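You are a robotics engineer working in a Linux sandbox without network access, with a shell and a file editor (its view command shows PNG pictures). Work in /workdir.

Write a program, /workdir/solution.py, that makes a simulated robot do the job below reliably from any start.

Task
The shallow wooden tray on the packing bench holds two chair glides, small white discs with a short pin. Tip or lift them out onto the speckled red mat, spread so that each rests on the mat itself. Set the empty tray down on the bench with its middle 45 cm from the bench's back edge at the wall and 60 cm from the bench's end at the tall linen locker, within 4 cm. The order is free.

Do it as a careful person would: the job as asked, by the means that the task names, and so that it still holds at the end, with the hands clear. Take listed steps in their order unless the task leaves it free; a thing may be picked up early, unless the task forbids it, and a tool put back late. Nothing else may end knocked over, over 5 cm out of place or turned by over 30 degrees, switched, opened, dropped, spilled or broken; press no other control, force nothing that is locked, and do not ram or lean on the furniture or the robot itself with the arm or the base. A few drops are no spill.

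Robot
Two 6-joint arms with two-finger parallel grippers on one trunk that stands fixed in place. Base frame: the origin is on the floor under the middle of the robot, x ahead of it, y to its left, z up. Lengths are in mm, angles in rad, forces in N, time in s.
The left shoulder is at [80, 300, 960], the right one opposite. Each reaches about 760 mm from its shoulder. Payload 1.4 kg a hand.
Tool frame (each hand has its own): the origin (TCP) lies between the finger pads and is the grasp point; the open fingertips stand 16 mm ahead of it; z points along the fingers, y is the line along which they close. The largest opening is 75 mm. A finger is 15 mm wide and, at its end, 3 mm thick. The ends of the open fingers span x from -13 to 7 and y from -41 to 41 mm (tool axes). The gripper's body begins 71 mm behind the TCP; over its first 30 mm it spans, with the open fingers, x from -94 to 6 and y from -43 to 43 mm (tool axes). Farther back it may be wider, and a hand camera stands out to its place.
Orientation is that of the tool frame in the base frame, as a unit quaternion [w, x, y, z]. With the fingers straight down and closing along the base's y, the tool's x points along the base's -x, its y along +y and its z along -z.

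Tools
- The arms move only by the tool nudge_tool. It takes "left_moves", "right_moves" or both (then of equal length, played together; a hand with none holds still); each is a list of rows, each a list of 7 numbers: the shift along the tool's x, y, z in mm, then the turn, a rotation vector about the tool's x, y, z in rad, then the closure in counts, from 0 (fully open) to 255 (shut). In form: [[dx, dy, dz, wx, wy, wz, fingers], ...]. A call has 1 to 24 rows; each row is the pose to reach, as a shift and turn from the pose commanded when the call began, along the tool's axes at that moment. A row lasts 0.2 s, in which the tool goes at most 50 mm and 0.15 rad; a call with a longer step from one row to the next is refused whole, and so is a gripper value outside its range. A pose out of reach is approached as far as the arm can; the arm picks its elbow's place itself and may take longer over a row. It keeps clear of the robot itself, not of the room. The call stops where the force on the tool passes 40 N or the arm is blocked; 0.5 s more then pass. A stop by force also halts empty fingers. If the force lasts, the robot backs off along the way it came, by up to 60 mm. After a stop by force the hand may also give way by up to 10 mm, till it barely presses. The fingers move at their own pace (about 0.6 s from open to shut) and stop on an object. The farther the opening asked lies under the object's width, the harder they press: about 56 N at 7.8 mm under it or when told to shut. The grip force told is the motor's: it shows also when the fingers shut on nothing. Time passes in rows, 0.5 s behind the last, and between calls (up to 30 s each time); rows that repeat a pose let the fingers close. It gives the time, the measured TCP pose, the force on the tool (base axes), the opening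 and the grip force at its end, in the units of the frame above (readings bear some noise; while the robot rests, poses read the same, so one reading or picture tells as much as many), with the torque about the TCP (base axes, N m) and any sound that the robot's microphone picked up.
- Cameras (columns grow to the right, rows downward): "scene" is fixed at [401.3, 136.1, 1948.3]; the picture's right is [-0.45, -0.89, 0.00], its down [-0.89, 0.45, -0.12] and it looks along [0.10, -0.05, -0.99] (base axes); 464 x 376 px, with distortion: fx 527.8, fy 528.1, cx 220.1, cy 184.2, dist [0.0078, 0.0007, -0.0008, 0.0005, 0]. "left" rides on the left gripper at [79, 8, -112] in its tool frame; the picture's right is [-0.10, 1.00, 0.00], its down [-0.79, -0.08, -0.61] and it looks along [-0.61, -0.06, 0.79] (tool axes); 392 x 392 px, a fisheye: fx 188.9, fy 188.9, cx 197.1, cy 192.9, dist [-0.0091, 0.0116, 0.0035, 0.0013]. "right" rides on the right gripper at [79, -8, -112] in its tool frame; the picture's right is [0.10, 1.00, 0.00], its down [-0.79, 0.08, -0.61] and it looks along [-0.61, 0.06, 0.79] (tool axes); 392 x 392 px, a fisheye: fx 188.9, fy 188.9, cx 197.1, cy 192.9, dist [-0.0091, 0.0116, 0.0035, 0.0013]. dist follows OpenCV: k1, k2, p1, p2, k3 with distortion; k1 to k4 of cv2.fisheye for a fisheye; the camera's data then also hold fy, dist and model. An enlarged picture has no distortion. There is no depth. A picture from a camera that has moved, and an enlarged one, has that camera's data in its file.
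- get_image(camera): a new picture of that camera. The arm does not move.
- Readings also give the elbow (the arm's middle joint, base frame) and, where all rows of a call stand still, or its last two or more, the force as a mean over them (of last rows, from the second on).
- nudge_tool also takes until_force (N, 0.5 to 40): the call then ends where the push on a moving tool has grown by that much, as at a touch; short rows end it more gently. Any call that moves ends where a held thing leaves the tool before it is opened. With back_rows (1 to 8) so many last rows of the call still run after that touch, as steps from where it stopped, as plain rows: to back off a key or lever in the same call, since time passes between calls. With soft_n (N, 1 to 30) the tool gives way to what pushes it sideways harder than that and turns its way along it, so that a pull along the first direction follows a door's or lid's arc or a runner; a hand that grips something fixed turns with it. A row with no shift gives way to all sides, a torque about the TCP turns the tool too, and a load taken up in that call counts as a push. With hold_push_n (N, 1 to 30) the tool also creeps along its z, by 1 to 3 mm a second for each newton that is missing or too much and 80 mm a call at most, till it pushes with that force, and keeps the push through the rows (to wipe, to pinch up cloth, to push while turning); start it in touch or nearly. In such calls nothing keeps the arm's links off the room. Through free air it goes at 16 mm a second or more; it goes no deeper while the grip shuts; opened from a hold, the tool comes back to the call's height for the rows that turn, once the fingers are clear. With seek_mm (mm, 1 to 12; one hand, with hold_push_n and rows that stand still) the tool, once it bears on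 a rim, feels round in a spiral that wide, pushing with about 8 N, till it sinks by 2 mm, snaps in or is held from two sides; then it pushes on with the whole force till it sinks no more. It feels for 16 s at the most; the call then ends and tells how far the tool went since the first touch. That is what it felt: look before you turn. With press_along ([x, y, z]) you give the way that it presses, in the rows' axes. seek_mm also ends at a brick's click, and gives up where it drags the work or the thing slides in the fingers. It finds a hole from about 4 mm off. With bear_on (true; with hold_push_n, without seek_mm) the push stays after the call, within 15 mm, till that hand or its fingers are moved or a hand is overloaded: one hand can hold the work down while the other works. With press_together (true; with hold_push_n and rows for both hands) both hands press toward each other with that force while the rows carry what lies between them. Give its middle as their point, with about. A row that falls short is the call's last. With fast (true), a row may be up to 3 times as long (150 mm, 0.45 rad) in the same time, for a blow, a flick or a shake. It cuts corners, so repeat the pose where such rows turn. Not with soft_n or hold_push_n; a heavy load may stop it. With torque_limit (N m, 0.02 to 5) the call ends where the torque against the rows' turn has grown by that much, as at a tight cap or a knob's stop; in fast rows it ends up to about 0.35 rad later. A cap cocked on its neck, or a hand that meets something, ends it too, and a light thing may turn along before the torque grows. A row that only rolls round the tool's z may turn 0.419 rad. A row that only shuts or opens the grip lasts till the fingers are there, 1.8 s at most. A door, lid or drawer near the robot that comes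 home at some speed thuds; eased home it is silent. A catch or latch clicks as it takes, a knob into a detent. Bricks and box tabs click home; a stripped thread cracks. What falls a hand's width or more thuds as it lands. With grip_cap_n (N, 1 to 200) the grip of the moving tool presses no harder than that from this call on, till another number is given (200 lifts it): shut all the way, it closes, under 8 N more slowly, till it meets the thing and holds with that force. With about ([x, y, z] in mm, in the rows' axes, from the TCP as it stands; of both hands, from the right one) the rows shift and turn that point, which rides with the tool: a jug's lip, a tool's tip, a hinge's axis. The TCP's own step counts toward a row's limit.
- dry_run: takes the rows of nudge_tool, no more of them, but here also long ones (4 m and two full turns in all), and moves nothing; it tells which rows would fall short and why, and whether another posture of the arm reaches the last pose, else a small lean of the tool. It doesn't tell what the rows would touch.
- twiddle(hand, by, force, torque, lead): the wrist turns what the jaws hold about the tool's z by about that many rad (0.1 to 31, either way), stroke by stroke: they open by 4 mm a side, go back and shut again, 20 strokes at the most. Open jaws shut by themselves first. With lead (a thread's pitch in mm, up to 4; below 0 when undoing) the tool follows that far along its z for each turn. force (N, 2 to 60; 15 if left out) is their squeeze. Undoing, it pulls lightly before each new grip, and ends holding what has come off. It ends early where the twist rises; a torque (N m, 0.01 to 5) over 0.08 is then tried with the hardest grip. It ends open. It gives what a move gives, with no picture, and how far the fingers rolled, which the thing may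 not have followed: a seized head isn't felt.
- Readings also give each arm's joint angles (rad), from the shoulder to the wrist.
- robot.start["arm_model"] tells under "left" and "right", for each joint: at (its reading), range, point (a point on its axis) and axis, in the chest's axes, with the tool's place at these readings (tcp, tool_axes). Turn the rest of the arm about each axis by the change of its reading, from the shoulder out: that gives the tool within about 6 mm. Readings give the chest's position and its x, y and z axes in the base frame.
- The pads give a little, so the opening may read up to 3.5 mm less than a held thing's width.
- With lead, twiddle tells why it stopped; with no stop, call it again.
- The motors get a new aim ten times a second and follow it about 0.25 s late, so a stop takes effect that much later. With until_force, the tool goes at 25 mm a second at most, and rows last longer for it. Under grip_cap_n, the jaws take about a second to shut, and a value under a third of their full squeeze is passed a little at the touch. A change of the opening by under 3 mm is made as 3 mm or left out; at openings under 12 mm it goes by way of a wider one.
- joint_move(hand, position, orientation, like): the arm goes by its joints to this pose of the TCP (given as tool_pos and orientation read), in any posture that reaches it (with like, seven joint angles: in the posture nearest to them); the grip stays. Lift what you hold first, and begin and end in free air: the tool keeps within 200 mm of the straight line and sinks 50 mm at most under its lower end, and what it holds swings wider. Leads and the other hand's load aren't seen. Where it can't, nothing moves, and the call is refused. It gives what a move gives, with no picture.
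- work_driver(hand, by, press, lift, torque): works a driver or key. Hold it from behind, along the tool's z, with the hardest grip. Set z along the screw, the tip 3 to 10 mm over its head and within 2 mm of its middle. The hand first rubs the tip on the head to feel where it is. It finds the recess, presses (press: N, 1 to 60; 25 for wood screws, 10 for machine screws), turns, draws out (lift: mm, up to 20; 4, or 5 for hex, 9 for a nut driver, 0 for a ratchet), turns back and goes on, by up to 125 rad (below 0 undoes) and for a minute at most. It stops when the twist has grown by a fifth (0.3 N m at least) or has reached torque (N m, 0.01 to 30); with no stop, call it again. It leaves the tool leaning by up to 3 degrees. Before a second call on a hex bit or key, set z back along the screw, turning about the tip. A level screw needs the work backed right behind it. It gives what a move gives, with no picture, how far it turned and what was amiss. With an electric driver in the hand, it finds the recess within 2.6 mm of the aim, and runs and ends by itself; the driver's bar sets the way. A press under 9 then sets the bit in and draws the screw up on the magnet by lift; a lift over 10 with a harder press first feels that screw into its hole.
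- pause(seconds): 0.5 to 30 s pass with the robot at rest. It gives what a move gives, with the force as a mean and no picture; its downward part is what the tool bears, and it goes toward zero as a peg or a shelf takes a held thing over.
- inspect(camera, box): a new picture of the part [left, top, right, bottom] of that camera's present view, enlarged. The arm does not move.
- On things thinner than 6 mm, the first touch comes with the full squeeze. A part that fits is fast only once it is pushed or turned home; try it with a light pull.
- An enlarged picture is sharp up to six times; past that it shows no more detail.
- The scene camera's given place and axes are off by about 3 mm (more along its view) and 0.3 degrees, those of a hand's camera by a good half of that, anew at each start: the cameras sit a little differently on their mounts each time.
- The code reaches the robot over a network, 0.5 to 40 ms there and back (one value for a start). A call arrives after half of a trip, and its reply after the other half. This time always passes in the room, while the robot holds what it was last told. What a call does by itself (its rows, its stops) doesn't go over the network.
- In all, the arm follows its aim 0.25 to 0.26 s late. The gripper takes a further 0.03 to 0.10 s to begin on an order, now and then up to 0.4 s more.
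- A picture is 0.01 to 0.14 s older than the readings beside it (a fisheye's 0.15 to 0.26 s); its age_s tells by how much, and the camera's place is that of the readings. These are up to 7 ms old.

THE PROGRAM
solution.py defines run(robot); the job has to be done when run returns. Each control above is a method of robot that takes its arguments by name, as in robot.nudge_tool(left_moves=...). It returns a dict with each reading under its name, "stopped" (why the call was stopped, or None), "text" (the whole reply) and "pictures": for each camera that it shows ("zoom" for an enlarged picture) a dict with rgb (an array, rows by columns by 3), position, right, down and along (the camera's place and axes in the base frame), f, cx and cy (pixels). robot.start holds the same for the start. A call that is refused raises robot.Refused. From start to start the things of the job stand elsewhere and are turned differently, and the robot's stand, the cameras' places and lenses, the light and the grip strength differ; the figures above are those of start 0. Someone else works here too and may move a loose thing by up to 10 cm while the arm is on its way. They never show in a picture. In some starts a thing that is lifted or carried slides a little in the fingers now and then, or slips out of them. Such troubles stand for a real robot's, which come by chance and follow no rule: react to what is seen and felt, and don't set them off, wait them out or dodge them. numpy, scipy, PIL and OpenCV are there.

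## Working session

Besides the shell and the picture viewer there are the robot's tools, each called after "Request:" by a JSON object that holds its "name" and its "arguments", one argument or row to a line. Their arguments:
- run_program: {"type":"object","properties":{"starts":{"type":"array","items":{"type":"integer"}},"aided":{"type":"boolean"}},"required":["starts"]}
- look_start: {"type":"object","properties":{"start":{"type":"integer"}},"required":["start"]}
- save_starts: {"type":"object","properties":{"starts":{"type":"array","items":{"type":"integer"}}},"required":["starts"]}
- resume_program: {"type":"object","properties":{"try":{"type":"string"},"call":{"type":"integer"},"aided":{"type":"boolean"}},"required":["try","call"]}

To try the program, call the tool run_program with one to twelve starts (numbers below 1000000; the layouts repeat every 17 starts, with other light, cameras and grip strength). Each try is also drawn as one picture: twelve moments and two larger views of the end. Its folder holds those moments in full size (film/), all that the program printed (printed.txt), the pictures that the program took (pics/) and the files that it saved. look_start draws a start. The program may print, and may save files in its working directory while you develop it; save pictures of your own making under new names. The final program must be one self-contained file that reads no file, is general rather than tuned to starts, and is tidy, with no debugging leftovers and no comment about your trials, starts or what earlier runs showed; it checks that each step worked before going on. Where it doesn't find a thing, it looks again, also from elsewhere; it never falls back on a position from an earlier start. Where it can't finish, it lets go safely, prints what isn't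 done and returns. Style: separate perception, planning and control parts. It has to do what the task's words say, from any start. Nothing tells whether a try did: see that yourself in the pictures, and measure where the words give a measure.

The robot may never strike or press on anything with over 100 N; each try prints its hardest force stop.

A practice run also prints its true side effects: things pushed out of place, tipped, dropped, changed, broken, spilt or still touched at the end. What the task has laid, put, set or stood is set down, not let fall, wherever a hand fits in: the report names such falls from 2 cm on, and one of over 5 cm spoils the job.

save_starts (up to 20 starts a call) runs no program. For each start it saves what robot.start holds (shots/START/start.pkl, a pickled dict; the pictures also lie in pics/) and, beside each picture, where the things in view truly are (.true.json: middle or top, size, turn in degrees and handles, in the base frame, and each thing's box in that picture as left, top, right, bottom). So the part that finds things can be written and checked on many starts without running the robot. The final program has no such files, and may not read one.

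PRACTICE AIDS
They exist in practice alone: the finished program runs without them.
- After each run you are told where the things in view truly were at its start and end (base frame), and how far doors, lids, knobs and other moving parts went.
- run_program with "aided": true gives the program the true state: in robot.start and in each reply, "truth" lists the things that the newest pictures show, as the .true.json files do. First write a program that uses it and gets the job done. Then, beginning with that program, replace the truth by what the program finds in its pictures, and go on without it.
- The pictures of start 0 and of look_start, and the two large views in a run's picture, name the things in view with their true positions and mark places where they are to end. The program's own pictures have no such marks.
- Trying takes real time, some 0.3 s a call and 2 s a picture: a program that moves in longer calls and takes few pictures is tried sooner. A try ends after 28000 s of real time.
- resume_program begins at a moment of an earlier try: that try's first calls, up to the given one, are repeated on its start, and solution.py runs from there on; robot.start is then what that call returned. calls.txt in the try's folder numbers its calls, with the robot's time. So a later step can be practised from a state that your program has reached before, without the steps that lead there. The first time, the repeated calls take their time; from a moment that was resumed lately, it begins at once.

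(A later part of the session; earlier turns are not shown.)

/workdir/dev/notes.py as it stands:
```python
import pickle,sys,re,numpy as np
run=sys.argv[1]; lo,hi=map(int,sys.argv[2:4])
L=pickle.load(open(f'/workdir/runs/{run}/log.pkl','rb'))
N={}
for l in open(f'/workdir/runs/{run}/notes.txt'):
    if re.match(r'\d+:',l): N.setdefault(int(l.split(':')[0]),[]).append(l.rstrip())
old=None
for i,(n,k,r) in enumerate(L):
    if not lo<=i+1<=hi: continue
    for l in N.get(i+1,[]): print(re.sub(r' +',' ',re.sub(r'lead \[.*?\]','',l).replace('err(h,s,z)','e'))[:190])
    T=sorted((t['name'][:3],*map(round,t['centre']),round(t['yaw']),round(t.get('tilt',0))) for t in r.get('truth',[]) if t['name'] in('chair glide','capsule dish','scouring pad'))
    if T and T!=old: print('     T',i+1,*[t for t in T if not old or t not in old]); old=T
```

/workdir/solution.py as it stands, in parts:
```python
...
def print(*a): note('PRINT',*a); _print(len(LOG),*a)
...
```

Request:
{"name": "run_program", "arguments": {
  "starts": [18,36,37,40,41,42],
  "aided": true
}}

```text
start 18: the program ran to its end; ended at 116 s after 85 calls; force stops 0; side effects: none; picture: runs/012_start18/film.png
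truly, at the start (base frame, mm): chair glide middle [570.0, 150.0, 871.0], turned 90.0 degrees; scouring pad middle [577.0, -78.0, 865.0], turned 1.0 degrees; chair glide middle [570.0, 90.0, 871.0], turned 90.0 degrees; capsule dish middle [570.0, 120.0, 869.0], turned 90.0 degrees; packing bench top [570.0, 150.0, 860.0], turned -90.0 degrees; rechargeable battery middle [483.0, -240.0, 871.0], turned -90.0 degrees; rechargeable battery middle [502.0, -240.0, 871.0], turned -90.0 degrees; battery tray middle [510.0, -240.0, 867.0], turned -90.0 degrees; rechargeable battery middle [521.0, -240.0, 871.0], turned -90.0 degrees; rechargeable battery middle [540.0, -240.0, 871.0], turned -90.0 degrees; battery test key middle [605.0, -235.0, 880.0], slid to -0.0 (shut 0.0, open 2.0); battery tester middle [623.0, -200.0, 874.0], turned -90.0 degrees; tablet drawer middle [655.0, 370.0, 727.0], slid to 0.0 (shut 0.0, open 330.0); refill beaker middle [560.0, 600.0, 900.0], turned -90.0 degrees; bag sealer middle [722.0, 420.0, 902.0], turned -90.0 degrees; soap drawer middle [655.0, -90.0, 727.0], slid to -0.0 (shut 0.0, open 330.0)
truly, at the end (base frame, mm): chair glide middle [591.0, -61.0, 876.0], turned 72.0 degrees; scouring pad middle [577.0, -78.0, 864.0], turned 1.0 degrees; chair glide middle [538.0, -63.0, 876.0], turned 74.0 degrees; capsule dish middle [539.0, 270.0, 869.0], turned 90.0 degrees; packing bench top [570.0, 150.0, 860.0], turned -90.0 degrees; rechargeable battery middle [483.0, -240.0, 871.0], turned -90.0 degrees; rechargeable battery middle [502.0, -240.0, 871.0], turned -90.0 degrees; battery tray middle [510.0, -240.0, 867.0], turned -90.0 degrees; rechargeable battery middle [521.0, -240.0, 871.0], turned -90.0 degrees; rechargeable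 battery middle [540.0, -240.0, 871.0], turned -90.0 degrees; battery test key middle [605.0, -235.0, 880.0], slid to -0.0 (shut 0.0, open 2.0); battery tester middle [623.0, -200.0, 874.0], turned -90.0 degrees; refill beaker middle [560.0, 600.0, 900.0], turned -90.0 degrees; linen locker door middle [568.0, -660.0, 955.0], turned to 0.0 degrees (shut 0.0, open 88.0)
truly, parts that move: battery test key slides from 0 (shut) to 2 (open) mm: -0 at the start, -0 to -0 on the way, -0 at the end; tablet drawer slides from 0 (shut) to 330 (open) mm: 0 at the start, 0 to 0 on the way, 0 at the end; soap drawer slides from 0 (shut) to 330 (open) mm: -0 at the start, -0 to -0 on the way, -0 at the end; linen locker door turns from 0 (shut) to 88 (open) degrees: 0 at the start, 0 to 0 on the way, 0 at the end; charge key slides from 0 (shut) to 2 (open) mm: -0 at the start, -0 to -0 on the way, -0 at the end; seal time dial turns from 0 (shut) to 200 (open) degrees: 0 at the start, 0 to 0 on the way, 0 at the end; sealer arm turns from -32 (shut) to 0 (open) degrees: -32 at the start, -32 to -32 on the way, -32 at the end
86 Done.

start 36: the program ran to its end; ended at 114 s after 87 calls; force stops 0; side effects: none; picture: runs/012_start36/film.png
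truly, at the start (base frame, mm): chair glide middle [600.0, 107.0, 871.0], turned 90.0 degrees; scouring pad middle [533.0, -120.0, 864.0], turned 107.0 degrees; chair glide middle [600.0, 47.0, 871.0], turned 90.0 degrees; capsule dish middle [600.0, 77.0, 869.0], turned 90.0 degrees; packing bench top [570.0, 150.0, 860.0], turned -90.0 degrees; rechargeable battery middle [513.0, -283.0, 871.0], turned -90.0 degrees; rechargeable battery middle [532.0, -283.0, 871.0], turned -90.0 degrees; battery tray middle [540.0, -283.0, 867.0], turned -90.0 degrees; rechargeable battery middle [551.0, -283.0, 871.0], turned -90.0 degrees; rechargeable battery middle [570.0, -283.0, 871.0], turned -90.0 degrees; battery test key middle [635.0, -278.0, 880.0], slid to -0.0 (shut 0.0, open 2.0); battery tester middle [653.0, -243.0, 874.0], turned -90.0 degrees; soap drawer middle [655.0, -90.0, 727.0], slid to -0.0 (shut 0.0, open 330.0); linen locker door middle [568.0, -660.0, 955.0], turned to 0.0 degrees (shut 0.0, open 88.0); host's key card middle [750.0, -43.0, 861.0], turned 90.0 degrees; charge key middle [828.0, -202.0, 880.0], slid to -0.0 (shut 0.0, open 2.0)
truly, at the end (base frame, mm): chair glide middle [519.0, -136.0, 876.0], turned 66.0 degrees; scouring pad middle [533.0, -120.0, 864.0], turned 107.0 degrees; chair glide middle [507.0, -86.0, 876.0], turned 75.0 degrees; capsule dish middle [542.0, 281.0, 869.0], turned 90.0 degrees; packing bench top [570.0, 150.0, 860.0], turned -90.0 degrees; rechargeable battery middle [513.0, -283.0, 871.0], turned -90.0 degrees; rechargeable battery middle [532.0, -283.0, 871.0], turned -90.0 degrees; battery tray middle [540.0, -283.0, 867.0], turned -90.0 degrees; rechargeable battery middle [551.0, -283.0, 871.0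], turned -90.0 degrees; rechargeable battery middle [570.0, -283.0, 871.0], turned -90.0 degrees; battery test key middle [635.0, -278.0, 880.0], slid to -0.0 (shut 0.0, open 2.0); refill beaker middle [560.0, 600.0, 900.0], turned -90.0 degrees; battery tester middle [653.0, -243.0, 874.0], turned -90.0 degrees; linen locker door middle [568.0, -660.0, 955.0], turned to 0.0 degrees (shut 0.0, open 88.0)
truly, parts that move: battery test key slides from 0 (shut) to 2 (open) mm: -0 at the start, -0 to -0 on the way, -0 at the end; soap drawer slides from 0 (shut) to 330 (open) mm: -0 at the start, -0 to -0 on the way, -0 at the end; linen locker door turns from 0 (shut) to 88 (open) degrees: 0 at the start, 0 to 0 on the way, 0 at the end; charge key slides from 0 (shut) to 2 (open) mm: -0 at the start, -0 to -0 on the way, -0 at the end; seal time dial turns from 0 (shut) to 200 (open) degrees: 0 at the start, 0 to 0 on the way, 0 at the end; tablet drawer slides from 0 (shut) to 330 (open) mm: 0 at the start, 0 to 0 on the way, 0 at the end; sealer arm turns from -32 (shut) to 0 (open) degrees: -32 at the start, -32 to -32 on the way, -32 at the end
88 Done.

start 37: the program ran to its end; ended at 185 s after 142 calls; force stops 0; side effects: none; picture: runs/012_start37/film.png
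truly, at the start (base frame, mm): chair glide middle [565.0, 100.0, 871.0], turned 90.0 degrees; scouring pad middle [562.0, -110.0, 865.0], turned -18.0 degrees; chair glide middle [565.0, 40.0, 871.0], turned 90.0 degrees; capsule dish middle [565.0, 70.0, 869.0], turned 90.0 degrees; packing bench top [570.0, 100.0, 860.0], turned -90.0 degrees; rechargeable battery middle [478.0, -290.0, 871.0], turned -90.0 degrees; rechargeable battery middle [497.0, -290.0, 871.0], turned -90.0 degrees; battery tray middle [505.0, -290.0, 867.0], turned -90.0 degrees; rechargeable battery middle [516.0, -290.0, 871.0], turned -90.0 degrees; rechargeable battery middle [535.0, -290.0, 871.0], turned -90.0 degrees; battery test key middle [600.0, -285.0, 880.0], slid to -0.0 (shut 0.0, open 2.0); battery tester middle [618.0, -250.0, 874.0], turned -90.0 degrees; soap drawer middle [655.0, -140.0, 727.0], slid to -0.0 (shut 0.0, open 330.0); host's key card middle [715.0, -50.0, 861.0], turned 90.0 degrees; charge key middle [828.0, -252.0, 880.0], slid to -0.0 (shut 0.0, open 2.0)
truly, at the end (base frame, mm): chair glide middle [530.0, -82.0, 876.0], turned 72.0 degrees; scouring pad middle [563.0, -110.0, 864.0], turned -18.0 degrees; chair glide middle [563.0, -125.0, 876.0], turned 85.0 degrees; capsule dish middle [544.0, 222.0, 869.0], turned 90.0 degrees; packing bench top [570.0, 100.0, 860.0], turned -90.0 degrees; rechargeable battery middle [478.0, -290.0, 871.0], turned -90.0 degrees; rechargeable battery middle [497.0, -290.0, 871.0], turned -90.0 degrees; battery tray middle [505.0, -290.0, 867.0], turned -90.0 degrees; rechargeable battery middle [516.0, -290.0, 871.0], turned -90.0 degrees; rechargeable battery middle [535.0, -290.0, 871.0], turned -90.0 degrees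; battery test key middle [600.0, -285.0, 880.0], slid to -0.0 (shut 0.0, open 2.0); refill beaker middle [560.0, 550.0, 900.0], turned -90.0 degrees; battery tester middle [618.0, -250.0, 874.0], turned -90.0 degrees
truly, parts that move: battery test key slides from 0 (shut) to 2 (open) mm: -0 at the start, -0 to -0 on the way, -0 at the end; soap drawer slides from 0 (shut) to 330 (open) mm: -0 at the start, -0 to -0 on the way, -0 at the end; charge key slides from 0 (shut) to 2 (open) mm: -0 at the start, -0 to -0 on the way, -0 at the end; seal time dial turns from 0 (shut) to 200 (open) degrees: 0 at the start, 0 to 0 on the way, 0 at the end; sealer arm turns from -32 (shut) to 0 (open) degrees: -32 at the start, -32 to -32 on the way, -32 at the end; tablet drawer slides from 0 (shut) to 330 (open) mm: 0 at the start, 0 to 0 on the way, 0 at the end; tester contact spring slides from 0 (shut) to 4 (open) mm: -0 at the start, -0 to -0 on the way, -0 at the end
29 Trying again: the glide is not to be made out
45 Trying again: the fingers missed the glide
114 Trying again: the left arm was stopped: stopped in row 7 (left hand): the held thing left the tool; the commanded pose is now the measured one
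143 Done.

start 40: the program ran to its end; ended at 115 s after 84 calls; force stops 0; side effects: none; picture: runs/012_start40/film.png
truly, at the start (base frame, mm): chair glide middle [650.0, 197.0, 871.0], turned 90.0 degrees; scouring pad middle [659.0, -6.0, 865.0], turned -179.0 degrees; chair glide middle [650.0, 137.0, 871.0], turned 90.0 degrees; capsule dish middle [650.0, 167.0, 869.0], turned 90.0 degrees; packing bench top [620.0, 150.0, 860.0], turned -90.0 degrees; rechargeable battery middle [563.0, -193.0, 871.0], turned -90.0 degrees; rechargeable battery middle [582.0, -193.0, 871.0], turned -90.0 degrees; battery tray middle [590.0, -193.0, 867.0], turned -90.0 degrees; rechargeable battery middle [601.0, -193.0, 871.0], turned -90.0 degrees; rechargeable battery middle [620.0, -193.0, 871.0], turned -90.0 degrees; battery test key middle [685.0, -188.0, 880.0], slid to -0.0 (shut 0.0, open 2.0); battery tester middle [703.0, -153.0, 874.0], turned -90.0 degrees; tablet drawer middle [705.0, 370.0, 727.0], slid to 0.0 (shut 0.0, open 330.0); refill beaker middle [610.0, 600.0, 900.0], turned -90.0 degrees; bag sealer middle [772.0, 420.0, 902.0], turned -90.0 degrees; soap drawer middle [705.0, -90.0, 727.0], slid to -0.0 (shut 0.0, open 330.0)
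truly, at the end (base frame, mm): chair glide middle [658.0, 7.0, 876.0], turned 73.0 degrees; scouring pad middle [659.0, -6.0, 864.0], turned -179.0 degrees; chair glide middle [615.0, 7.0, 876.0], turned 77.0 degrees; capsule dish middle [592.0, 271.0, 869.0], turned 90.0 degrees; packing bench top [620.0, 150.0, 860.0], turned -90.0 degrees; rechargeable battery middle [563.0, -193.0, 871.0], turned -90.0 degrees; rechargeable battery middle [582.0, -193.0, 871.0], turned -90.0 degrees; battery tray middle [590.0, -193.0, 867.0], turned -90.0 degrees; rechargeable battery middle [601.0, -193.0, 871.0], turned -90.0 degrees; rechargeable battery middle [620.0, -193.0, 871.0], turned -90.0 degrees; refill beaker middle [610.0, 600.0, 900.0], turned -90.0 degrees; battery test key middle [685.0, -188.0, 880.0], slid to -0.0 (shut 0.0, open 2.0)
truly, parts that move: battery test key slides from 0 (shut) to 2 (open) mm: -0 at the start, -0 to -0 on the way, -0 at the end; tablet drawer slides from 0 (shut) to 330 (open) mm: 0 at the start, 0 to 0 on the way, 0 at the end; soap drawer slides from 0 (shut) to 330 (open) mm: -0 at the start, -0 to -0 on the way, -0 at the end; linen locker door turns from 0 (shut) to 88 (open) degrees: 0 at the start, 0 to 0 on the way, 0 at the end; seal time dial turns from 0 (shut) to 200 (open) degrees: 0 at the start, 0 to 0 on the way, 0 at the end; sealer arm turns from -32 (shut) to 0 (open) degrees: -32 at the start, -32 to -32 on the way, -32 at the end
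85 Done.

start 41: the program ran to its end; ended at 158 s after 121 calls; force stops 0; side effects: none; picture: runs/012_start41/film.png
truly, at the start (base frame, mm): chair glide middle [621.0, 200.0, 871.0], turned 90.0 degrees; scouring pad middle [596.0, -12.0, 865.0], turned -5.0 degrees; chair glide middle [621.0, 140.0, 871.0], turned 90.0 degrees; capsule dish middle [621.0, 170.0, 869.0], turned 90.0 degrees; packing bench top [570.0, 200.0, 860.0], turned -90.0 degrees; rechargeable battery middle [534.0, -190.0, 871.0], turned -90.0 degrees; rechargeable battery middle [553.0, -190.0, 871.0], turned -90.0 degrees; battery tray middle [561.0, -190.0, 867.0], turned -90.0 degrees; rechargeable battery middle [572.0, -190.0, 871.0], turned -90.0 degrees; rechargeable battery middle [591.0, -190.0, 871.0], turned -90.0 degrees; battery test key middle [656.0, -185.0, 880.0], slid to -0.0 (shut 0.0, open 2.0); battery tester middle [674.0, -150.0, 874.0], turned -90.0 degrees; tablet drawer middle [655.0, 420.0, 727.0], slid to 0.0 (shut 0.0, open 330.0); linen locker door middle [568.0, -610.0, 955.0], turned to 0.0 degrees (shut 0.0, open 88.0); bag sealer middle [722.0, 470.0, 902.0], turned -90.0 degrees; refill beaker middle [560.0, 650.0, 900.0], turned -90.0 degrees
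truly, at the end (base frame, mm): chair glide middle [612.0, -4.0, 876.0], turned 71.0 degrees; scouring pad middle [596.0, -12.0, 864.0], turned -5.0 degrees; chair glide middle [559.0, 3.0, 876.0], turned 78.0 degrees; capsule dish middle [542.0, 326.0, 869.0], turned 90.0 degrees; packing bench top [570.0, 200.0, 860.0], turned -90.0 degrees; rechargeable battery middle [534.0, -190.0, 871.0], turned -90.0 degrees; rechargeable battery middle [553.0, -190.0, 871.0], turned -90.0 degrees; battery tray middle [561.0, -190.0, 867.0], turned -90.0 degrees; rechargeable battery middle [572.0, -190.0, 871.0], turned -90.0 degrees; rechargeable battery middle [591.0, -190.0, 871.0], turned -90.0 degrees; linen locker door middle [568.0, -610.0, 955.0], turned to 0.0 degrees (shut 0.0, open 88.0); battery test key middle [656.0, -185.0, 880.0], slid to -0.0 (shut 0.0, open 2.0); refill beaker middle [560.0, 650.0, 900.0], turned -90.0 degrees
truly, parts that move: battery test key slides from 0 (shut) to 2 (open) mm: -0 at the start, -0 to -0 on the way, -0 at the end; tablet drawer slides from 0 (shut) to 330 (open) mm: 0 at the start, 0 to 0 on the way, 0 at the end; linen locker door turns from 0 (shut) to 88 (open) degrees: 0 at the start, 0 to 0 on the way, 0 at the end; soap drawer slides from 0 (shut) to 330 (open) mm: -0 at the start, -0 to -0 on the way, -0 at the end; charge key slides from 0 (shut) to 2 (open) mm: -0 at the start, -0 to -0 on the way, -0 at the end; seal time dial turns from 0 (shut) to 200 (open) degrees: 0 at the start, 0 to 0 on the way, 0 at the end; sealer arm turns from -32 (shut) to 0 (open) degrees: -32 at the start, -32 to -32 on the way, -32 at the end; refill drawer slides from 0 (shut) to 330 (open) mm: 0 at the start, 0 to 0 on the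 way, 0 at the end
34 Trying again: the fingers missed the glide
72 Trying again: the fingers missed the glide
122 Done.

start 42: the program ran to its end; ended at 176 s after 128 calls; force stops 0; side effects: none; picture: runs/012_start42/film.png
truly, at the start (base frame, mm): chair glide middle [600.0, 68.0, 871.0], turned 90.0 degrees; scouring pad middle [562.0, -126.0, 865.0], turned 161.0 degrees; chair glide middle [600.0, 8.0, 871.0], turned 90.0 degrees; capsule dish middle [600.0, 38.0, 869.0], turned 90.0 degrees; packing bench top [570.0, 100.0, 860.0], turned -90.0 degrees; rechargeable battery middle [513.0, -322.0, 871.0], turned -90.0 degrees; rechargeable battery middle [532.0, -322.0, 871.0], turned -90.0 degrees; battery tray middle [540.0, -322.0, 867.0], turned -90.0 degrees; rechargeable battery middle [551.0, -322.0, 871.0], turned -90.0 degrees; rechargeable battery middle [570.0, -322.0, 871.0], turned -90.0 degrees; battery test key middle [635.0, -317.0, 880.0], slid to -0.0 (shut 0.0, open 2.0); battery tester middle [653.0, -282.0, 874.0], turned -90.0 degrees; refill beaker middle [560.0, 550.0, 900.0], turned -90.0 degrees; tablet drawer middle [655.0, 320.0, 727.0], slid to 0.0 (shut 0.0, open 330.0); soap drawer middle [655.0, -140.0, 727.0], slid to -0.0 (shut 0.0, open 330.0); bag sealer middle [722.0, 370.0, 902.0], turned -90.0 degrees
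truly, at the end (base frame, mm): chair glide middle [554.0, -143.0, 876.0], turned 71.0 degrees; scouring pad middle [562.0, -126.0, 864.0], turned 161.0 degrees; chair glide middle [530.0, -99.0, 876.0], turned -125.0 degrees; capsule dish middle [548.0, 219.0, 869.0], turned 89.0 degrees; packing bench top [570.0, 100.0, 860.0], turned -90.0 degrees; rechargeable battery middle [513.0, -322.0, 871.0], turned -90.0 degrees; rechargeable battery middle [532.0, -322.0, 871.0], turned -90.0 degrees; battery tray middle [540.0, -322.0, 867.0], turned -90.0 degrees; rechargeable battery middle [551.0, -322.0, 871.0], turned -90.0 degrees; rechargeable battery middle [570.0, -322.0, 871.0], turned -90.0 degrees; refill beaker middle [560.0, 550.0, 900.0], turned -90.0 degrees; battery test key middle [635.0, -317.0, 880.0], slid to -0.0 (shut 0.0, open 2.0); battery tester middle [653.0, -282.0, 874.0], turned -90.0 degrees
truly, parts that move: battery test key slides from 0 (shut) to 2 (open) mm: -0 at the start, -0 to -0 on the way, -0 at the end; tablet drawer slides from 0 (shut) to 330 (open) mm: 0 at the start, 0 to 0 on the way, 0 at the end; soap drawer slides from 0 (shut) to 330 (open) mm: -0 at the start, -0 to -0 on the way, -0 at the end; charge key slides from 0 (shut) to 2 (open) mm: -0 at the start, -0 to -0 on the way, -0 at the end; seal time dial turns from 0 (shut) to 200 (open) degrees: 0 at the start, 0 to 0 on the way, 0 at the end; sealer arm turns from -32 (shut) to 0 (open) degrees: -32 at the start, -32 to -32 on the way, -32 at the end
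34 Trying again: the fingers missed the glide
101 Trying again: the left arm was stopped: stopped in row 4 (left hand): the held thing left the tool; the commanded pose is now the measured one
129 Done.
```

```bash
cd /workdir/dev && python result.py 012; echo; python notes.py 012_start37 20 62; echo; python notes.py 012_start37 104 143
```

```text
012_start18 L1 left 40,left 44,Tl35 | tray [-11. -10.] yaw 90 gl 33/876 34/876 | touch 0.3 0.2 2.6 0.5 | w 7.0 7.0 2.5 | shift 1.1 | calls 86
012_start36 L2 left 40,left 44,Tl35 | tray [-8.  1.] yaw 90 gl 32/876 35/876 | touch 2.0 1.0 -1.6 0.8 | w 7.0 6.6 2.3 | shift 7.1 | calls 88
012_start37 L3 right 40,left 40,left 40,right 44,Tl35,Tl35 | tray [-6. -8.] yaw 90 gl 34/876 36/876 | touch 1.0 -1.6 4.3 4.5 -0.3 | w 0.0 6.4 6.8 2.5 2.5 | shift 2.5 7.6 | calls 143
      29: PRINT Trying again: the glide is not to be made out
      45: PRINT Trying again: the fingers missed the glide
      114: STOP clock: 141.5
      114: PRINT Trying again: the left arm was stopped: stopped in row 7 (left hand): the held thing left the tool; the commanded pose is now the measured one
012_start40 L6 left 44,left 50,Tl35 | tray [-8. -9.] yaw 90 gl 37/876 31/876 | touch 1.4 -0.4 0.7 -1.0 | w 6.4 6.8 2.4 | shift 2.9 | calls 85
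012_start41 L7 left 40,left 40,left 44,left 44,Tl35 | tray [-8. -4.] yaw 90 gl 41/876 37/876 | touch -1.9 2.3 0.9 3.7 -0.5 | w 0.0 6.5 0.0 6.5 2.5 | shift 15.1 | calls 122
      34: PRINT Trying again: the fingers missed the glide
      72: PRINT Trying again: the fingers missed the glide
012_start42 L8 right 40,left 44,right 44,Tl35,Tl35 | tray [ -2. -11.] yaw 89 gl 31/876 35/876 | touch 0.7 1.6 6.2 5.6 2.2 | w 0.0 6.7 6.3 2.5 2.5 | shift 17.4 17.0 | calls 129
      34: PRINT Trying again: the fingers missed the glide
      101: STOP clock: 130.6
      101: PRINT Trying again: the left arm was stopped: stopped in row 4 (left hand): the held thing left the tool; the commanded pose is now the measured one

20: PLAN right 40 [566. 46. 864.] [ 521.2 -107.6 869. ] True
     T 20 ('cap', 565, 70, 869, 90, 0) ('cha', 565, 40, 871, 90, 0) ('cha', 565, 100, 871, 90, 0) ('sco', 562, -110, 865, -18, 0)
24: move r [541.3 29. 964. ] e [3.2 0.4 1.5] w 16.3 J3 0.94
25: look right False mat [ 563.9 -105.4 -17.6] tray [564.1 78.5 -90. ] gl [567.5 51.4 864. ] [568.2 114.4 864. ] E [-0.6 2.1 -1.2 1.8 0.1 3.4]
26: fit [567.5 51.4 864. ] -> [563.2 49.1 870. ] [ 1. -1.2] 69.5
27: move r [563.2 49.1 900. ] e [-1.8 -1. -0.1] w 16.3 J3 0.94
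     T 27 ('cha', 594, 32, 871, 93, 0)
29: track [563.2 49.1 870. ] -> [566.9 42.8 870.2] [ 1.5 -0.5] 8.0
29: PRINT Trying again: the glide is not to be made out
30: move r [521.2 18.8 970. ] e [ 1.5 0.5 -2. ] w 16.3 J3 1.11
35: look left True mat [ 563.9 -105.6 -17.9] tray [564.1 77.5 -90. ] gl [595.2 38.3 864. ] [567.4 106.1 864. ] [ 612.7 -254. 860. ] E [ 0.1 1.5 1.7 0.8 9.4 -2. ]
36: PLAN left 40 [595.2 38.3 864. ] [530.4 -79.1 869. ] True
37: move l [565.2 38.3 964. ] e [ 0. -0.8 -2.7] w 16.8 J3 0.82
38: look left True mat [ 558.6 -106.4 -18.2] tray [564.1 77.5 -90. ] gl [560.2 102.7 864. ] [590.1 34.4 864. ] [ 613.9 -260.8 860. ] E [-0.7 1.3 2.1 3.4 8.2 2.6]
39: fit [590.1 34.4 864. ] -> [587.4 34.9 867.5] [ 0.2 -1.1] 64.5
40: move l [587.4 34.9 897.5] e [ 0.5 -0.2 3.1] w 16.8 J3 0.93
42: track [587.4 34.9 867.5] -> [588.6 37.1 865.7] [ 0.2 -1.1] 63.5
43: move l [588.6 37.1 875.7] e [ 1. -0.8 -3.1] T w 16.8 J3 1.03
     T 43 ('cha', 597, 31, 871, 93, 0)
     T 44 ('cap', 566, 70, 869, 90, 0) ('cha', 603, 32, 871, 81, 0)
45: opening 0.0 -> 0.0 grip 42.7
45: PRINT Trying again: the fingers missed the glide
47: opening 36.0 -> 36.0 grip 0.0
48: move l [583.8 38.2 905. ] e [-1.3 0.8 -3.1] w 36.0 J3 0.97
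49: move l [538.2 61.8 970. ] e [-0.7 0.6 -1.8] w 36.0 J3 1.12
52: look left True mat [ 564.4 -105.3 -17.4] tray [565.1 78.5 -90. ] gl [567.3 107.2 864. ] [604.3 38.1 864. ] [ 613.8 -257.5 860. ] E [ 0.1 1.5 1.7 0.3 9.1 -2.1]
53: PLAN left 40 [567.3 107.2 864. ] [530.8 -79. 869. ] True
54: move l [539.2 117.9 964. ] e [-0.7 0.3 -0.9] w 17.1 J3 1.45
55: look left True mat [ 564.7 -106.4 -17.5] tray [565.1 78.5 -90. ] gl [567.9 105.8 864. ] [604.6 36.3 864. ] [ 661.5 -295.3 860. ] E [0.4 1.7 1.6 0.5 8.3 0.7]
56: fit [567.9 105.8 864. ] -> [566.8 106.6 866.5] [-0.1 -0.5] 51.0
57: move l [566.8 106.6 896.5] e [-2.1 0.9 -3.2] w 17.1 J3 1.49
59: track [566.8 106.6 866.5] -> [567.4 105.5 866.5] [ 0.3 -0.8] 48.0
60: move l [567.4 105.5 876.5] e [ 1.1 -0.4 1.9] T w 17.1 J3 1.52
     T 61 ('cha', 568, 101, 872, 90, 0)
62: opening 0.0 -> 6.4 grip 50.5

104: PLAN tray left [-73.5 -0. 9. ] 35 [566.1 77.5 -1.6] [540.1 77.5 -1.6] [539.8 233.7 -1.6]
     T 104 ('cap', 567, 70, 869, 91, 0) ('cha', 530, -82, 876, 72, 0) ('cha', 563, -125, 876, 85, 0) ('sco', 563, -110, 864, -18, 0)
105: move l [540.8 158.1 949. ] e [ 2. -0.2 0.4] w 35.4 J3 1.34
106: move l [564.8 151. 904. ] e [ 0.4 -0.3 0.4] w 35.4 J3 1.34
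107: shift 2.5
108: move l [563.4 151.4 866. ] e [ 4.2 -0.2 7.3] T w 35.4 J3 1.43
108: touch above 4.3
     T 109 ('cap', 568, 66, 870, 91, 1)
110: opening 0.0 -> 2.5 grip 25.1
     T 110 ('cap', 568, 67, 870, 91, 1)
111: move l [569.5 148.2 889.2] e [-3.4 0.5 -5.4] w 2.5 J3 1.39
     T 111 ('cap', 564, 68, 878, 91, 1)
112: move l [569.5 148.2 889.2] e [-2.1 0.3 -2.1] w 2.5 J3 1.39
     T 112 ('cap', 565, 68, 882, 91, 1)
113: move l [544.5 148.1 889.2] e [-0.7 -0.3 0.2] w 2.5 J3 1.55
     T 113 ('cap', 541, 69, 885, 90, 1)
114: STOP clock: 141.5
114: PRINT Trying again: the left arm was stopped: stopped in row 7 (left hand): the held thing left the tool; the commanded pose is now the measured one
     T 114 ('cap', 539, 113, 869, 90, 0)
116: opening 36.0 -> 36.0 grip 0.0
117: move l [541.1 221.9 905. ] e [ 1.2 -0.2 4.4] w 36.0 J3 1.66
118: move l [492.9 229.5 970. ] e [1. 0.6 2.4] w 36.0 J3 1.72
121: look left True mat [ 564.9 -105.7 -17.6] tray [536.6 127.5 -90. ] gl [531.6 -77.3 869. ] [ 565.6 -120.8 869. ] [ 613.2 -251.5 860. ] E [-0. 1.5 1.5 0.1 10.3 -1.7]
122: PLAN tray left [-73.5 -0. 9. ] 35 [536.6 127.5 -1.6] [540. 127.5 -1.6] [539.8 233.7 -1.6]
123: move l [512.1 206.1 949. ] e [ 1.5 -0.1 -1.3] w 36.0 J3 1.60
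124: move l [536.6 201. 904. ] e [-0.1 0.1 1.6] w 36.0 J3 1.61
125: shift 7.6
126: move l [535.1 201.3 866. ] e [4.7 0.7 7.5] T w 36.0 J3 1.69
126: touch above 4.5
     T 127 ('cap', 539, 116, 870, 90, 1)
128: opening 0.0 -> 2.5 grip 25.0
129: move l [543.1 198.8 889.7] e [-4.1 1.7 -7. ] w 2.5 J3 1.66
     T 129 ('cap', 535, 119, 876, 90, 2)
130: move l [543.1 198.8 889.7] e [0.4 0.6 2.3] w 2.5 J3 1.66
     T 130 ('cap', 540, 119, 886, 90, 0)
131: move l [546.3 198.8 889.7] e [-2.3 0.4 -2.8] w 2.5 J3 1.65
     T 131 ('cap', 540, 117, 882, 90, 1)
132: move l [546.1 305. 889.7] e [-1.3 0.7 -0.9] w 2.5 J3 1.73
     T 132 ('cap', 540, 222, 884, 90, 1)
133: move l [544.6 305. 870.7] e [1.1 1.1 2.9] T w 2.5 J3 1.76
     T 133 ('cap', 541, 222, 870, 90, 1)
134: move l [543.1 304.9 867.7] e [ 4.5 -0.2 5.7] T w 2.5 J3 1.78
134: touch above -0.3
     T 134 ('cap', 544, 222, 870, 90, 1)
     T 135 ('cap', 544, 222, 869, 90, 0)
136: opening 36.0 -> 35.5 grip 0.1
137: move l [543.2 304.8 905. ] e [ 0.8 0.6 -0.4] w 35.5 J3 1.73
138: move l [493.9 304.9 970. ] e [ 0.7 -0.5 2.3] w 35.5 J3 1.77
141: look left True mat [ 564.5 -105.4 -17.7] tray [548.6 229. -89. ] gl [530.6 -76.7 869. ] [ 564.7 -120.5 869. ] [ 613.9 -258.4 860. ] E [ 0.1 1.4 1.6 1.3 9.3 -1.1]
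143: PRINT Done.
```

```bash
cd /workdir/dev && python notes.py 012_start41 20 36; echo; python notes.py 012_start41 60 75; echo; python notes.py 012_start42 20 50; echo; python notes.py 012_start42 92 129
```

```text
     T 20 ('cap', 621, 170, 869, 90, 0) ('cha', 621, 140, 871, 90, 0) ('cha', 621, 200, 871, 90, 0) ('sco', 596, -12, 865, -5, 0)
21: look left True mat [590.4 -10.7 -5. ] tray [611.3 173.5 -89. ] gl [612.8 202.2 864. ] [612.7 142.4 864. ] [ 694.2 -112.3 860. ] E [-0.4 0. -1.5 2. 2.7 -5.7]
22: PLAN left 40 [612.7 142.4 864. ] [551.9 7.7 869. ] True
23: move l [583.8 150.6 964. ] e [-0.7 -0.7 -3.1] w 16.2 J3 1.17
24: look left True mat [591.1 -10.8 -5.5] tray [611.3 173.5 -89. ] gl [616.6 201.8 864. ] [616.3 141.8 864. ] [ 671.3 -169.9 860. ] E [-0.1 0.1 -1.1 1.5 -0. -1.2]
25: fit [616.3 141.8 864. ] -> [615.3 142.5 866.5] [-0.1 -0.6] 56.5
26: move l [615.3 142.5 896.5] e [-0.8 0.8 -1.5] w 16.2 J3 1.17
28: track [615.3 142.5 866.5] -> [616.3 143.2 866. ] [-0.4 -0.9] 54.0
29: move l [616.3 143.2 876. ] e [ 2. -0. 3.6] T w 16.2 J3 1.23
30: move l [615.8 143.3 875. ] e [ 0.9 0.1 -0.3] T w 16.2 J3 1.24
31: move l [614.4 143.7 872. ] e [ 4.2 -0. 2.5] T w 16.2 J3 1.25
     T 31 ('cha', 622, 140, 871, 90, 0)
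32: move l [612.9 144.1 869. ] e [ 5. -0.3 5.1] T w 16.2 J3 1.28
32: touch above -1.9
     T 32 ('cha', 623, 139, 871, 90, 0)
     T 33 ('cha', 633, 138, 871, 93, 0)
34: opening 0.0 -> 0.0 grip 41.8
34: PRINT Trying again: the fingers missed the glide
36: opening 36.0 -> 36.0 grip 0.1

     T 60 ('cap', 621, 170, 869, 90, 0) ('cha', 559, 3, 876, 78, 0) ('cha', 621, 200, 871, 90, 0) ('sco', 596, -12, 865, -5, 0)
62: look left True mat [590.5 -10.3 -4.9] tray [611.3 173.5 -89. ] gl [612.8 203.1 864. ] [552.5 4.4 869. ] [ 695. -114.1 860. ] E [-0.2 0. -1.4 2.6 2. -5.2]
63: PLAN left 44 [612.8 203.1 864. ] [606.8 3.3 869. ] True
64: move l [583.2 208.3 964. ] e [-0.2 0.9 -1.4] w 16.5 J3 1.40
65: look left True mat [590.5 -11.1 -4.8] tray [611.3 173.5 -89. ] gl [614.1 201.5 864. ] [551.7 3.8 869. ] E [-0.2 0.1 -1.3 2.1 -0.2 -2.7]
66: fit [614.1 201.5 864. ] -> [614.5 202.4 865.9] [-0. -0.6] 55.5
67: move l [614.5 202.4 895.9] e [-0. -0.2 2.2] w 16.5 J3 1.40
69: track [614.5 202.4 865.9] -> [615.4 202.2 865.4] [-0.3 -1. ] 48.0
70: move l [615.4 202.2 875.4] e [1.1 0.3 1.9] T w 16.5 J3 1.44
     T 70 ('cha', 647, 215, 871, 92, 0)
72: opening 0.0 -> 0.0 grip 42.1
72: PRINT Trying again: the fingers missed the glide
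74: opening 36.0 -> 36.0 grip 0.0
75: move l [610.8 203.5 905. ] e [0.3 0.5 2. ] w 36.0 J3 1.42

     T 20 ('cap', 600, 38, 869, 90, 0) ('cha', 600, 8, 871, 90, 0) ('cha', 600, 68, 871, 90, 0) ('sco', 562, -126, 865, 161, 0)
21: look left True mat [ 563.9 -129.6 -18.9] tray [597.8 37. -90. ] gl [602.9 66.8 864. ] [601.9 5. 864. ] [ 688. -315.2 860. ] E [ 1.5 0.8 -4.6 -2.6 3.9 -3.3]
22: PLAN right 40 [601.9 5. 864. ] [ 521.2 -130.8 869. ] True
26: move r [575.7 -9.7 964. ] e [ 3.6 -0.3 2.2] w 16.2 J3 0.95
27: look right False mat [ 563.9 -129.6 -18.9] tray [597.8 37. -90. ] gl [607.7 14.5 864. ] [605.9 76.7 864. ] E [ 2.3 4.6 -3. 4.7 -6.3 6. ]
28: fit [607.7 14.5 864. ] -> [599.4 9.4 872.9] [ 0.8 -1.9] 71.0
29: move r [599.4 9.4 902.9] e [-1.5 0.4 -1.5] w 16.2 J3 0.95
31: track [599.4 9.4 872.9] -> [600.5 9.9 872.5] [ 0.5 -1.8] 67.0
32: move r [600.5 9.9 882.5] e [-1.9 -0.1 -2.6] T w 16.2 J3 0.99
     T 32 ('cha', 603, 10, 871, 90, 0)
     T 33 ('cha', 632, 31, 871, -97, 0)
34: opening 0.0 -> 0.0 grip 44.1
34: PRINT Trying again: the fingers missed the glide
36: opening 36.0 -> 36.0 grip 0.0
37: move r [594.7 7. 905. ] e [ 0.2 0. -5.5] w 36.0 J3 0.95
38: move r [551.5 -17.8 970. ] e [-0.9 0. -0.9] w 36.0 J3 1.10
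43: look left True mat [ 564.2 -129.8 -18.9] tray [598.8 36. -90. ] gl [634.4 29.1 864. ] [600.2 66.4 864. ] [ 688.2 -315.6 860. ] E [ 1.5 0.8 -4.6 -2.6 4.2 -3.6]
44: PLAN left 44 [634.4 29.1 864. ] [ 531.2 -102.7 869. ] True
45: move l [605.1 35.7 964. ] e [-1.1 0.5 -1.7] w 16.0 J3 0.80
46: look left True mat [ 562.8 -131.1 -19.9] tray [598.8 36. -90. ] gl [598.8 62.6 864. ] [630.1 24.9 864. ] [ 656. -309.7 860. ] E [ 0.8 0.7 -4.4 0.8 2.5 2.3]
47: fit [630.1 24.9 864. ] -> [629.7 26.4 866.5] [ 0.3 -1.1] 54.0
48: move l [629.7 26.4 896.5] e [-0.4 -0.4 0.6] w 16.0 J3 0.80
50: track [629.7 26.4 866.5] -> [631.1 27.4 865.3] [-0.4 -0.7] 45.0

     T 92 ('cap', 600, 38, 869, 90, 0) ('cha', 530, -99, 876, -125, 0) ('cha', 554, -143, 876, 71, 0) ('sco', 562, -126, 864, 161, 0)
93: look left True mat [ 564.3 -129.1 -18.9] tray [598.8 37.5 -90. ] gl [ 533.4 -101.5 869. ] [ 555.4 -144.5 869. ] [ 651.1 -296.3 860. ] E [ 1.5 0.8 -4.7 -2. 5. -2.9]
94: PLAN tray left [-73.5 -0. 9. ] 35 [598.8 37.5 -1.6] [537.7 37.2 -1.6] [536.8 219.6 -1.6]
95: move l [575.2 119.3 949. ] e [-0.8 0.1 -1. ] w 35.6 J3 1.00
96: move l [598.8 111. 904. ] e [ 0.5 0.7 -0.4] w 35.6 J3 0.94
97: shift 17.4
98: move l [597.3 111.5 866. ] e [5.1 0.7 9.2] T w 35.6 J3 1.06
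98: touch above 6.2
     T 98 ('cap', 602, 37, 869, 90, 0)
     T 99 ('cap', 605, 35, 869, 89, 0)
100: opening 0.0 -> 2.5 grip 25.2
101: STOP clock: 130.6
101: PRINT Trying again: the left arm was stopped: stopped in row 4 (left hand): the held thing left the tool; the commanded pose is now the measured one
     T 101 ('cap', 603, 36, 869, 89, 0)
103: opening 36.0 -> 36.2 grip 0.0
104: move l [599. 112.5 905. ] e [ 1.8 1.8 -0.4] w 36.2 J3 0.97
105: move l [554. 129.8 970. ] e [1.2 0.8 1.7] w 36.2 J3 1.12
108: look left True mat [ 564.3 -129.7 -18.9] tray [601.8 35. -91. ] gl [ 679. -253.6 860. ] [ 531.7 -103.4 869. ] [ 557.1 -146.1 869. ] E [ 1.4 0.9 -4.7 -2.6 5.3 -2.7]
109: PLAN tray left [-73.5 -0. 9. ] 35 [601.8 35. -1.6] [537.7 34.7 -1.6] [536.8 225.6 -1.6]
110: move l [579.5 116.8 949. ] e [0.4 0.2 1.1] w 36.2 J3 0.96
111: move l [603. 108.5 904. ] e [-0.1 0.4 -1.6] w 36.2 J3 0.92
112: shift 17.0
113: move l [601.6 109. 866. ] e [ 4.5 -0.3 8.6] T w 36.2 J3 1.05
113: touch above 5.6
     T 113 ('cap', 608, 34, 869, 88, 0)
     T 114 ('cap', 610, 31, 870, 88, 0)
115: opening 0.0 -> 2.5 grip 24.9
116: move l [607.9 105.8 891.4] e [1.6 1.2 2.5] w 2.2 J3 0.98
     T 116 ('cap', 611, 31, 882, 88, 3)
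117: move l [542.3 105.6 891.4] e [-4.1 0.4 -2.9] w 2.2 J3 1.45
     T 117 ('cap', 542, 34, 876, 90, 4)
118: move l [542.3 105.6 891.4] e [-0.6 -1.6 0.3] w 2.2 J3 1.45
     T 118 ('cap', 545, 31, 880, 90, 3)
119: move l [541.4 296.5 891.4] e [-2.5 1.4 -0.5] w 2.2 J3 1.75
     T 119 ('cap', 541, 220, 882, 90, 2)
120: move l [539.9 296.5 872.4] e [ 5.7 -1.6 5.2] T w 2.2 J3 1.78
120: touch above 2.2
     T 120 ('cap', 548, 219, 870, 89, 1)
     T 121 ('cap', 548, 219, 869, 89, 0)
122: opening 36.0 -> 36.2 grip 0.0
123: move l [538.3 294.6 905. ] e [ 3.2 -1.3 4.2] w 36.2 J3 1.75
124: move l [491.5 294. 970. ] e [ 1.8 -1.9 2.5] w 36.2 J3 1.79
127: look left True mat [ 564.6 -129.8 -18.9] tray [543.8 219. -89. ] gl [ 532.4 -102.5 869. ] [ 554.4 -145.5 869. ] [ 676.9 -253.1 860. ] E [ 1.5 0.8 -4.6 -2.5 4. -3.6]
129: PRINT Done.
```

```bash
cd /workdir && sed -n 28,34p runs/012_start42/calls.txt | cut -c1-200; cat > dev/x_peek.py <<'EOF'
import numpy as np, pickle
from scipy.spatial.transform import Rotation
def run(robot):
    s=robot.start
    out=[]
    hand=min(('left','right'),key=lambda h:s[h+'_tool_pos'][2])
    P=np.array(s[hand+'_tool_pos']); w,x,y,z=s[hand+'_orientation']; R=Rotation.from_quat([x,y,z,w]).as_matrix()
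    P=P+R@[2.5,0,12.5]
    def zoom(cam,P,rad):
        r=robot.get_image(camera=cam); p=r['pictures'][cam]; out.append(r)
        d=P-np.array(p['position']); a=np.array([d@p['right'],d@p['down'],d@p['along']])
        if cam=='scene': uv=a[:2]/a[2]*p['f']
        else: uv=a[:2]/np.hypot(*a[:2])*np.arctan2(np.hypot(*a[:2]),a[2])*p['f']
        uv=uv+[p['cx'],p['cy']]; h=rad*p['f']/np.linalg.norm(d)
        out.append(robot.inspect(camera=cam,box=[int(round(v)) for v in (*(uv-h),*(uv+h))]))
    zoom('scene',P,60); zoom(hand,P,35)
    other='left' if hand=='right' else 'right'; sg=1 if other=='left' else -1
    head=np.arctan2(R[1,2],R[0,2])
    def tp(pos,heading,pitch):
        return Rotation.from_rotvec([0,0,heading])*Rotation.from_rotvec([0,-pitch,0])*Rotation.from_matrix(np.diag([-1.,1,-1]))
    for hd,pitch,dist,z in ((head-sg*1.35,0.5,130,985),(head-sg*1.2,0.5,150,1000),(head-sg*1.0,0.5,170,1000)):
        q=tp(None,hd,pitch).as_quat(); pos=[P[0]-dist*np.cos(hd),P[1]-dist*np.sin(hd),z]
        try:
            robot.joint_move(hand=other,position=pos,orientation=[q[3],*q[:3]]); robot.pause(seconds=1); break
        except robot.Refused as e: print('refused',str(e)[:100])
    zoom(other,P,55)
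    pickle.dump((s,out),open('peek.pkl','wb'))
EOF
cp dev/x_peek.py solution.py
```

```text
28 35.2 s nudge_tool
29 35.3 s get_image
30 35.3 s inspect
31 37.4 s nudge_tool
32 38.5 s nudge_tool
33 39.3 s nudge_tool
34 40.2 s nudge_tool
```

Request:
{"name": "resume_program", "arguments": {
  "try": "012_start42",
  "call": 31,
  "aided": true
}}

```text
start 42: the program ran to its end; ended at 40 s after 8 calls; force stops 0; side effects: none; picture: runs/013_start42/film.png
truly, at the start (base frame, mm): chair glide middle [600.0, 68.0, 871.0], turned 90.0 degrees; scouring pad middle [562.0, -126.0, 865.0], turned 161.0 degrees; chair glide middle [600.0, 8.0, 871.0], turned 90.0 degrees; capsule dish middle [600.0, 38.0, 869.0], turned 90.0 degrees; packing bench top [570.0, 100.0, 860.0], turned -90.0 degrees; rechargeable battery middle [513.0, -322.0, 871.0], turned -90.0 degrees; rechargeable battery middle [532.0, -322.0, 871.0], turned -90.0 degrees; battery tray middle [540.0, -322.0, 867.0], turned -90.0 degrees; rechargeable battery middle [551.0, -322.0, 871.0], turned -90.0 degrees; rechargeable battery middle [570.0, -322.0, 871.0], turned -90.0 degrees; battery test key middle [635.0, -317.0, 880.0], slid to -0.0 (shut 0.0, open 2.0); battery tester middle [653.0, -282.0, 874.0], turned -90.0 degrees; refill beaker middle [560.0, 550.0, 900.0], turned -90.0 degrees; tablet drawer middle [655.0, 320.0, 727.0], slid to 0.0 (shut 0.0, open 330.0); soap drawer middle [655.0, -140.0, 727.0], slid to -0.0 (shut 0.0, open 330.0); bag sealer middle [722.0, 370.0, 902.0], turned -90.0 degrees
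truly, at the end (base frame, mm): chair glide middle [600.0, 68.0, 871.0], turned 90.0 degrees; scouring pad middle [562.0, -126.0, 865.0], turned 161.0 degrees; chair glide middle [603.0, 10.0, 871.0], turned 90.0 degrees; capsule dish middle [600.0, 38.0, 869.0], turned 90.0 degrees; packing bench top [570.0, 100.0, 860.0], turned -90.0 degrees; host's key card middle [750.0, -82.0, 861.0], turned 90.0 degrees; soap drawer middle [655.0, -140.0, 727.0], slid to -0.0 (shut 0.0, open 330.0); battery tester middle [653.0, -282.0, 874.0], turned -90.0 degrees; seal time dial middle [800.0, 214.0, 886.0], turned to 0.0 degrees (shut 0.0, open 200.0); battery test key middle [635.0, -317.0, 880.0], slid to -0.0 (shut 0.0, open 2.0); rechargeable battery middle [570.0, -322.0, 871.0], turned -90.0 degrees; rechargeable battery middle [551.0, -322.0, 871.0], turned -90.0 degrees; battery tray middle [540.0, -322.0, 867.0], turned -90.0 degrees; welcome kit pouch middle [900.0, -62.0, 869.0], turned 90.0 degrees; rechargeable battery middle [532.0, -322.0, 871.0], turned -90.0 degrees; welcome kit pouch middle [900.0, 68.0, 869.0], turned 90.0 degrees
truly, parts that move: battery test key slides from 0 (shut) to 2 (open) mm: -0 at the start, -0 to -0 on the way, -0 at the end; tablet drawer slides from 0 (shut) to 330 (open) mm: 0 at the start, 0 to 0 on the way, 0 at the end; soap drawer slides from 0 (shut) to 330 (open) mm: -0 at the start, -0 to -0 on the way, -0 at the end; charge key slides from 0 (shut) to 2 (open) mm: -0 at the start, -0 to -0 on the way, -0 at the end; seal time dial turns from 0 (shut) to 200 (open) degrees: 0 at the start, 0 to 0 on the way, 0 at the end; sealer arm turns from -32 (shut) to 0 (open) degrees: -32 at the start, -32 to -32 on the way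, -32 at the end
```

Request:
{"name": "resume_program", "arguments": {
  "try": "012_start41",
  "call": 31,
  "aided": true
}}

```text
start 41: the program ran to its end; ended at 35 s after 9 calls; force stops 0; side effects: none; picture: runs/014_start41/film.png
truly, at the start (base frame, mm): chair glide middle [621.0, 200.0, 871.0], turned 90.0 degrees; scouring pad middle [596.0, -12.0, 865.0], turned -5.0 degrees; chair glide middle [621.0, 140.0, 871.0], turned 90.0 degrees; capsule dish middle [621.0, 170.0, 869.0], turned 90.0 degrees; packing bench top [570.0, 200.0, 860.0], turned -90.0 degrees; rechargeable battery middle [534.0, -190.0, 871.0], turned -90.0 degrees; rechargeable battery middle [553.0, -190.0, 871.0], turned -90.0 degrees; battery tray middle [561.0, -190.0, 867.0], turned -90.0 degrees; rechargeable battery middle [572.0, -190.0, 871.0], turned -90.0 degrees; rechargeable battery middle [591.0, -190.0, 871.0], turned -90.0 degrees; battery test key middle [656.0, -185.0, 880.0], slid to -0.0 (shut 0.0, open 2.0); battery tester middle [674.0, -150.0, 874.0], turned -90.0 degrees; tablet drawer middle [655.0, 420.0, 727.0], slid to 0.0 (shut 0.0, open 330.0); linen locker door middle [568.0, -610.0, 955.0], turned to 0.0 degrees (shut 0.0, open 88.0); bag sealer middle [722.0, 470.0, 902.0], turned -90.0 degrees; refill beaker middle [560.0, 650.0, 900.0], turned -90.0 degrees
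truly, at the end (base frame, mm): chair glide middle [621.0, 200.0, 871.0], turned 90.0 degrees; scouring pad middle [596.0, -12.0, 865.0], turned -5.0 degrees; chair glide middle [623.0, 139.0, 871.0], turned 90.0 degrees; capsule dish middle [621.0, 170.0, 869.0], turned 90.0 degrees; packing bench top [570.0, 200.0, 860.0], turned -90.0 degrees; host's key card middle [771.0, 50.0, 861.0], turned 90.0 degrees; soap drawer middle [655.0, -40.0, 727.0], slid to -0.0 (shut 0.0, open 330.0); seal time dial middle [800.0, 314.0, 886.0], turned to 0.0 degrees (shut 0.0, open 200.0); battery tester middle [674.0, -150.0, 874.0], turned -90.0 degrees; tablet drawer middle [655.0, 420.0, 727.0], slid to 0.0 (shut 0.0, open 330.0); rechargeable battery middle [534.0, -190.0, 871.0], turned -90.0 degrees; welcome kit pouch middle [921.0, 200.0, 869.0], turned 90.0 degrees; battery test key middle [656.0, -185.0, 880.0], slid to -0.0 (shut 0.0, open 2.0); welcome kit pouch middle [921.0, 70.0, 869.0], turned 90.0 degrees; rechargeable battery middle [591.0, -190.0, 871.0], turned -90.0 degrees; rechargeable battery middle [572.0, -190.0, 871.0], turned -90.0 degrees
truly, parts that move: battery test key slides from 0 (shut) to 2 (open) mm: -0 at the start, -0 to -0 on the way, -0 at the end; tablet drawer slides from 0 (shut) to 330 (open) mm: 0 at the start, 0 to 0 on the way, 0 at the end; linen locker door turns from 0 (shut) to 88 (open) degrees: 0 at the start, 0 to 0 on the way, 0 at the end; soap drawer slides from 0 (shut) to 330 (open) mm: -0 at the start, -0 to -0 on the way, -0 at the end; charge key slides from 0 (shut) to 2 (open) mm: -0 at the start, -0 to -0 on the way, -0 at the end; seal time dial turns from 0 (shut) to 200 (open) degrees: 0 at the start, 0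 to 0 on the way, 0 at the end
refused it found no way there; nothing moved
refused it found no way there; nothing moved
refused it found no way there; nothing moved
```

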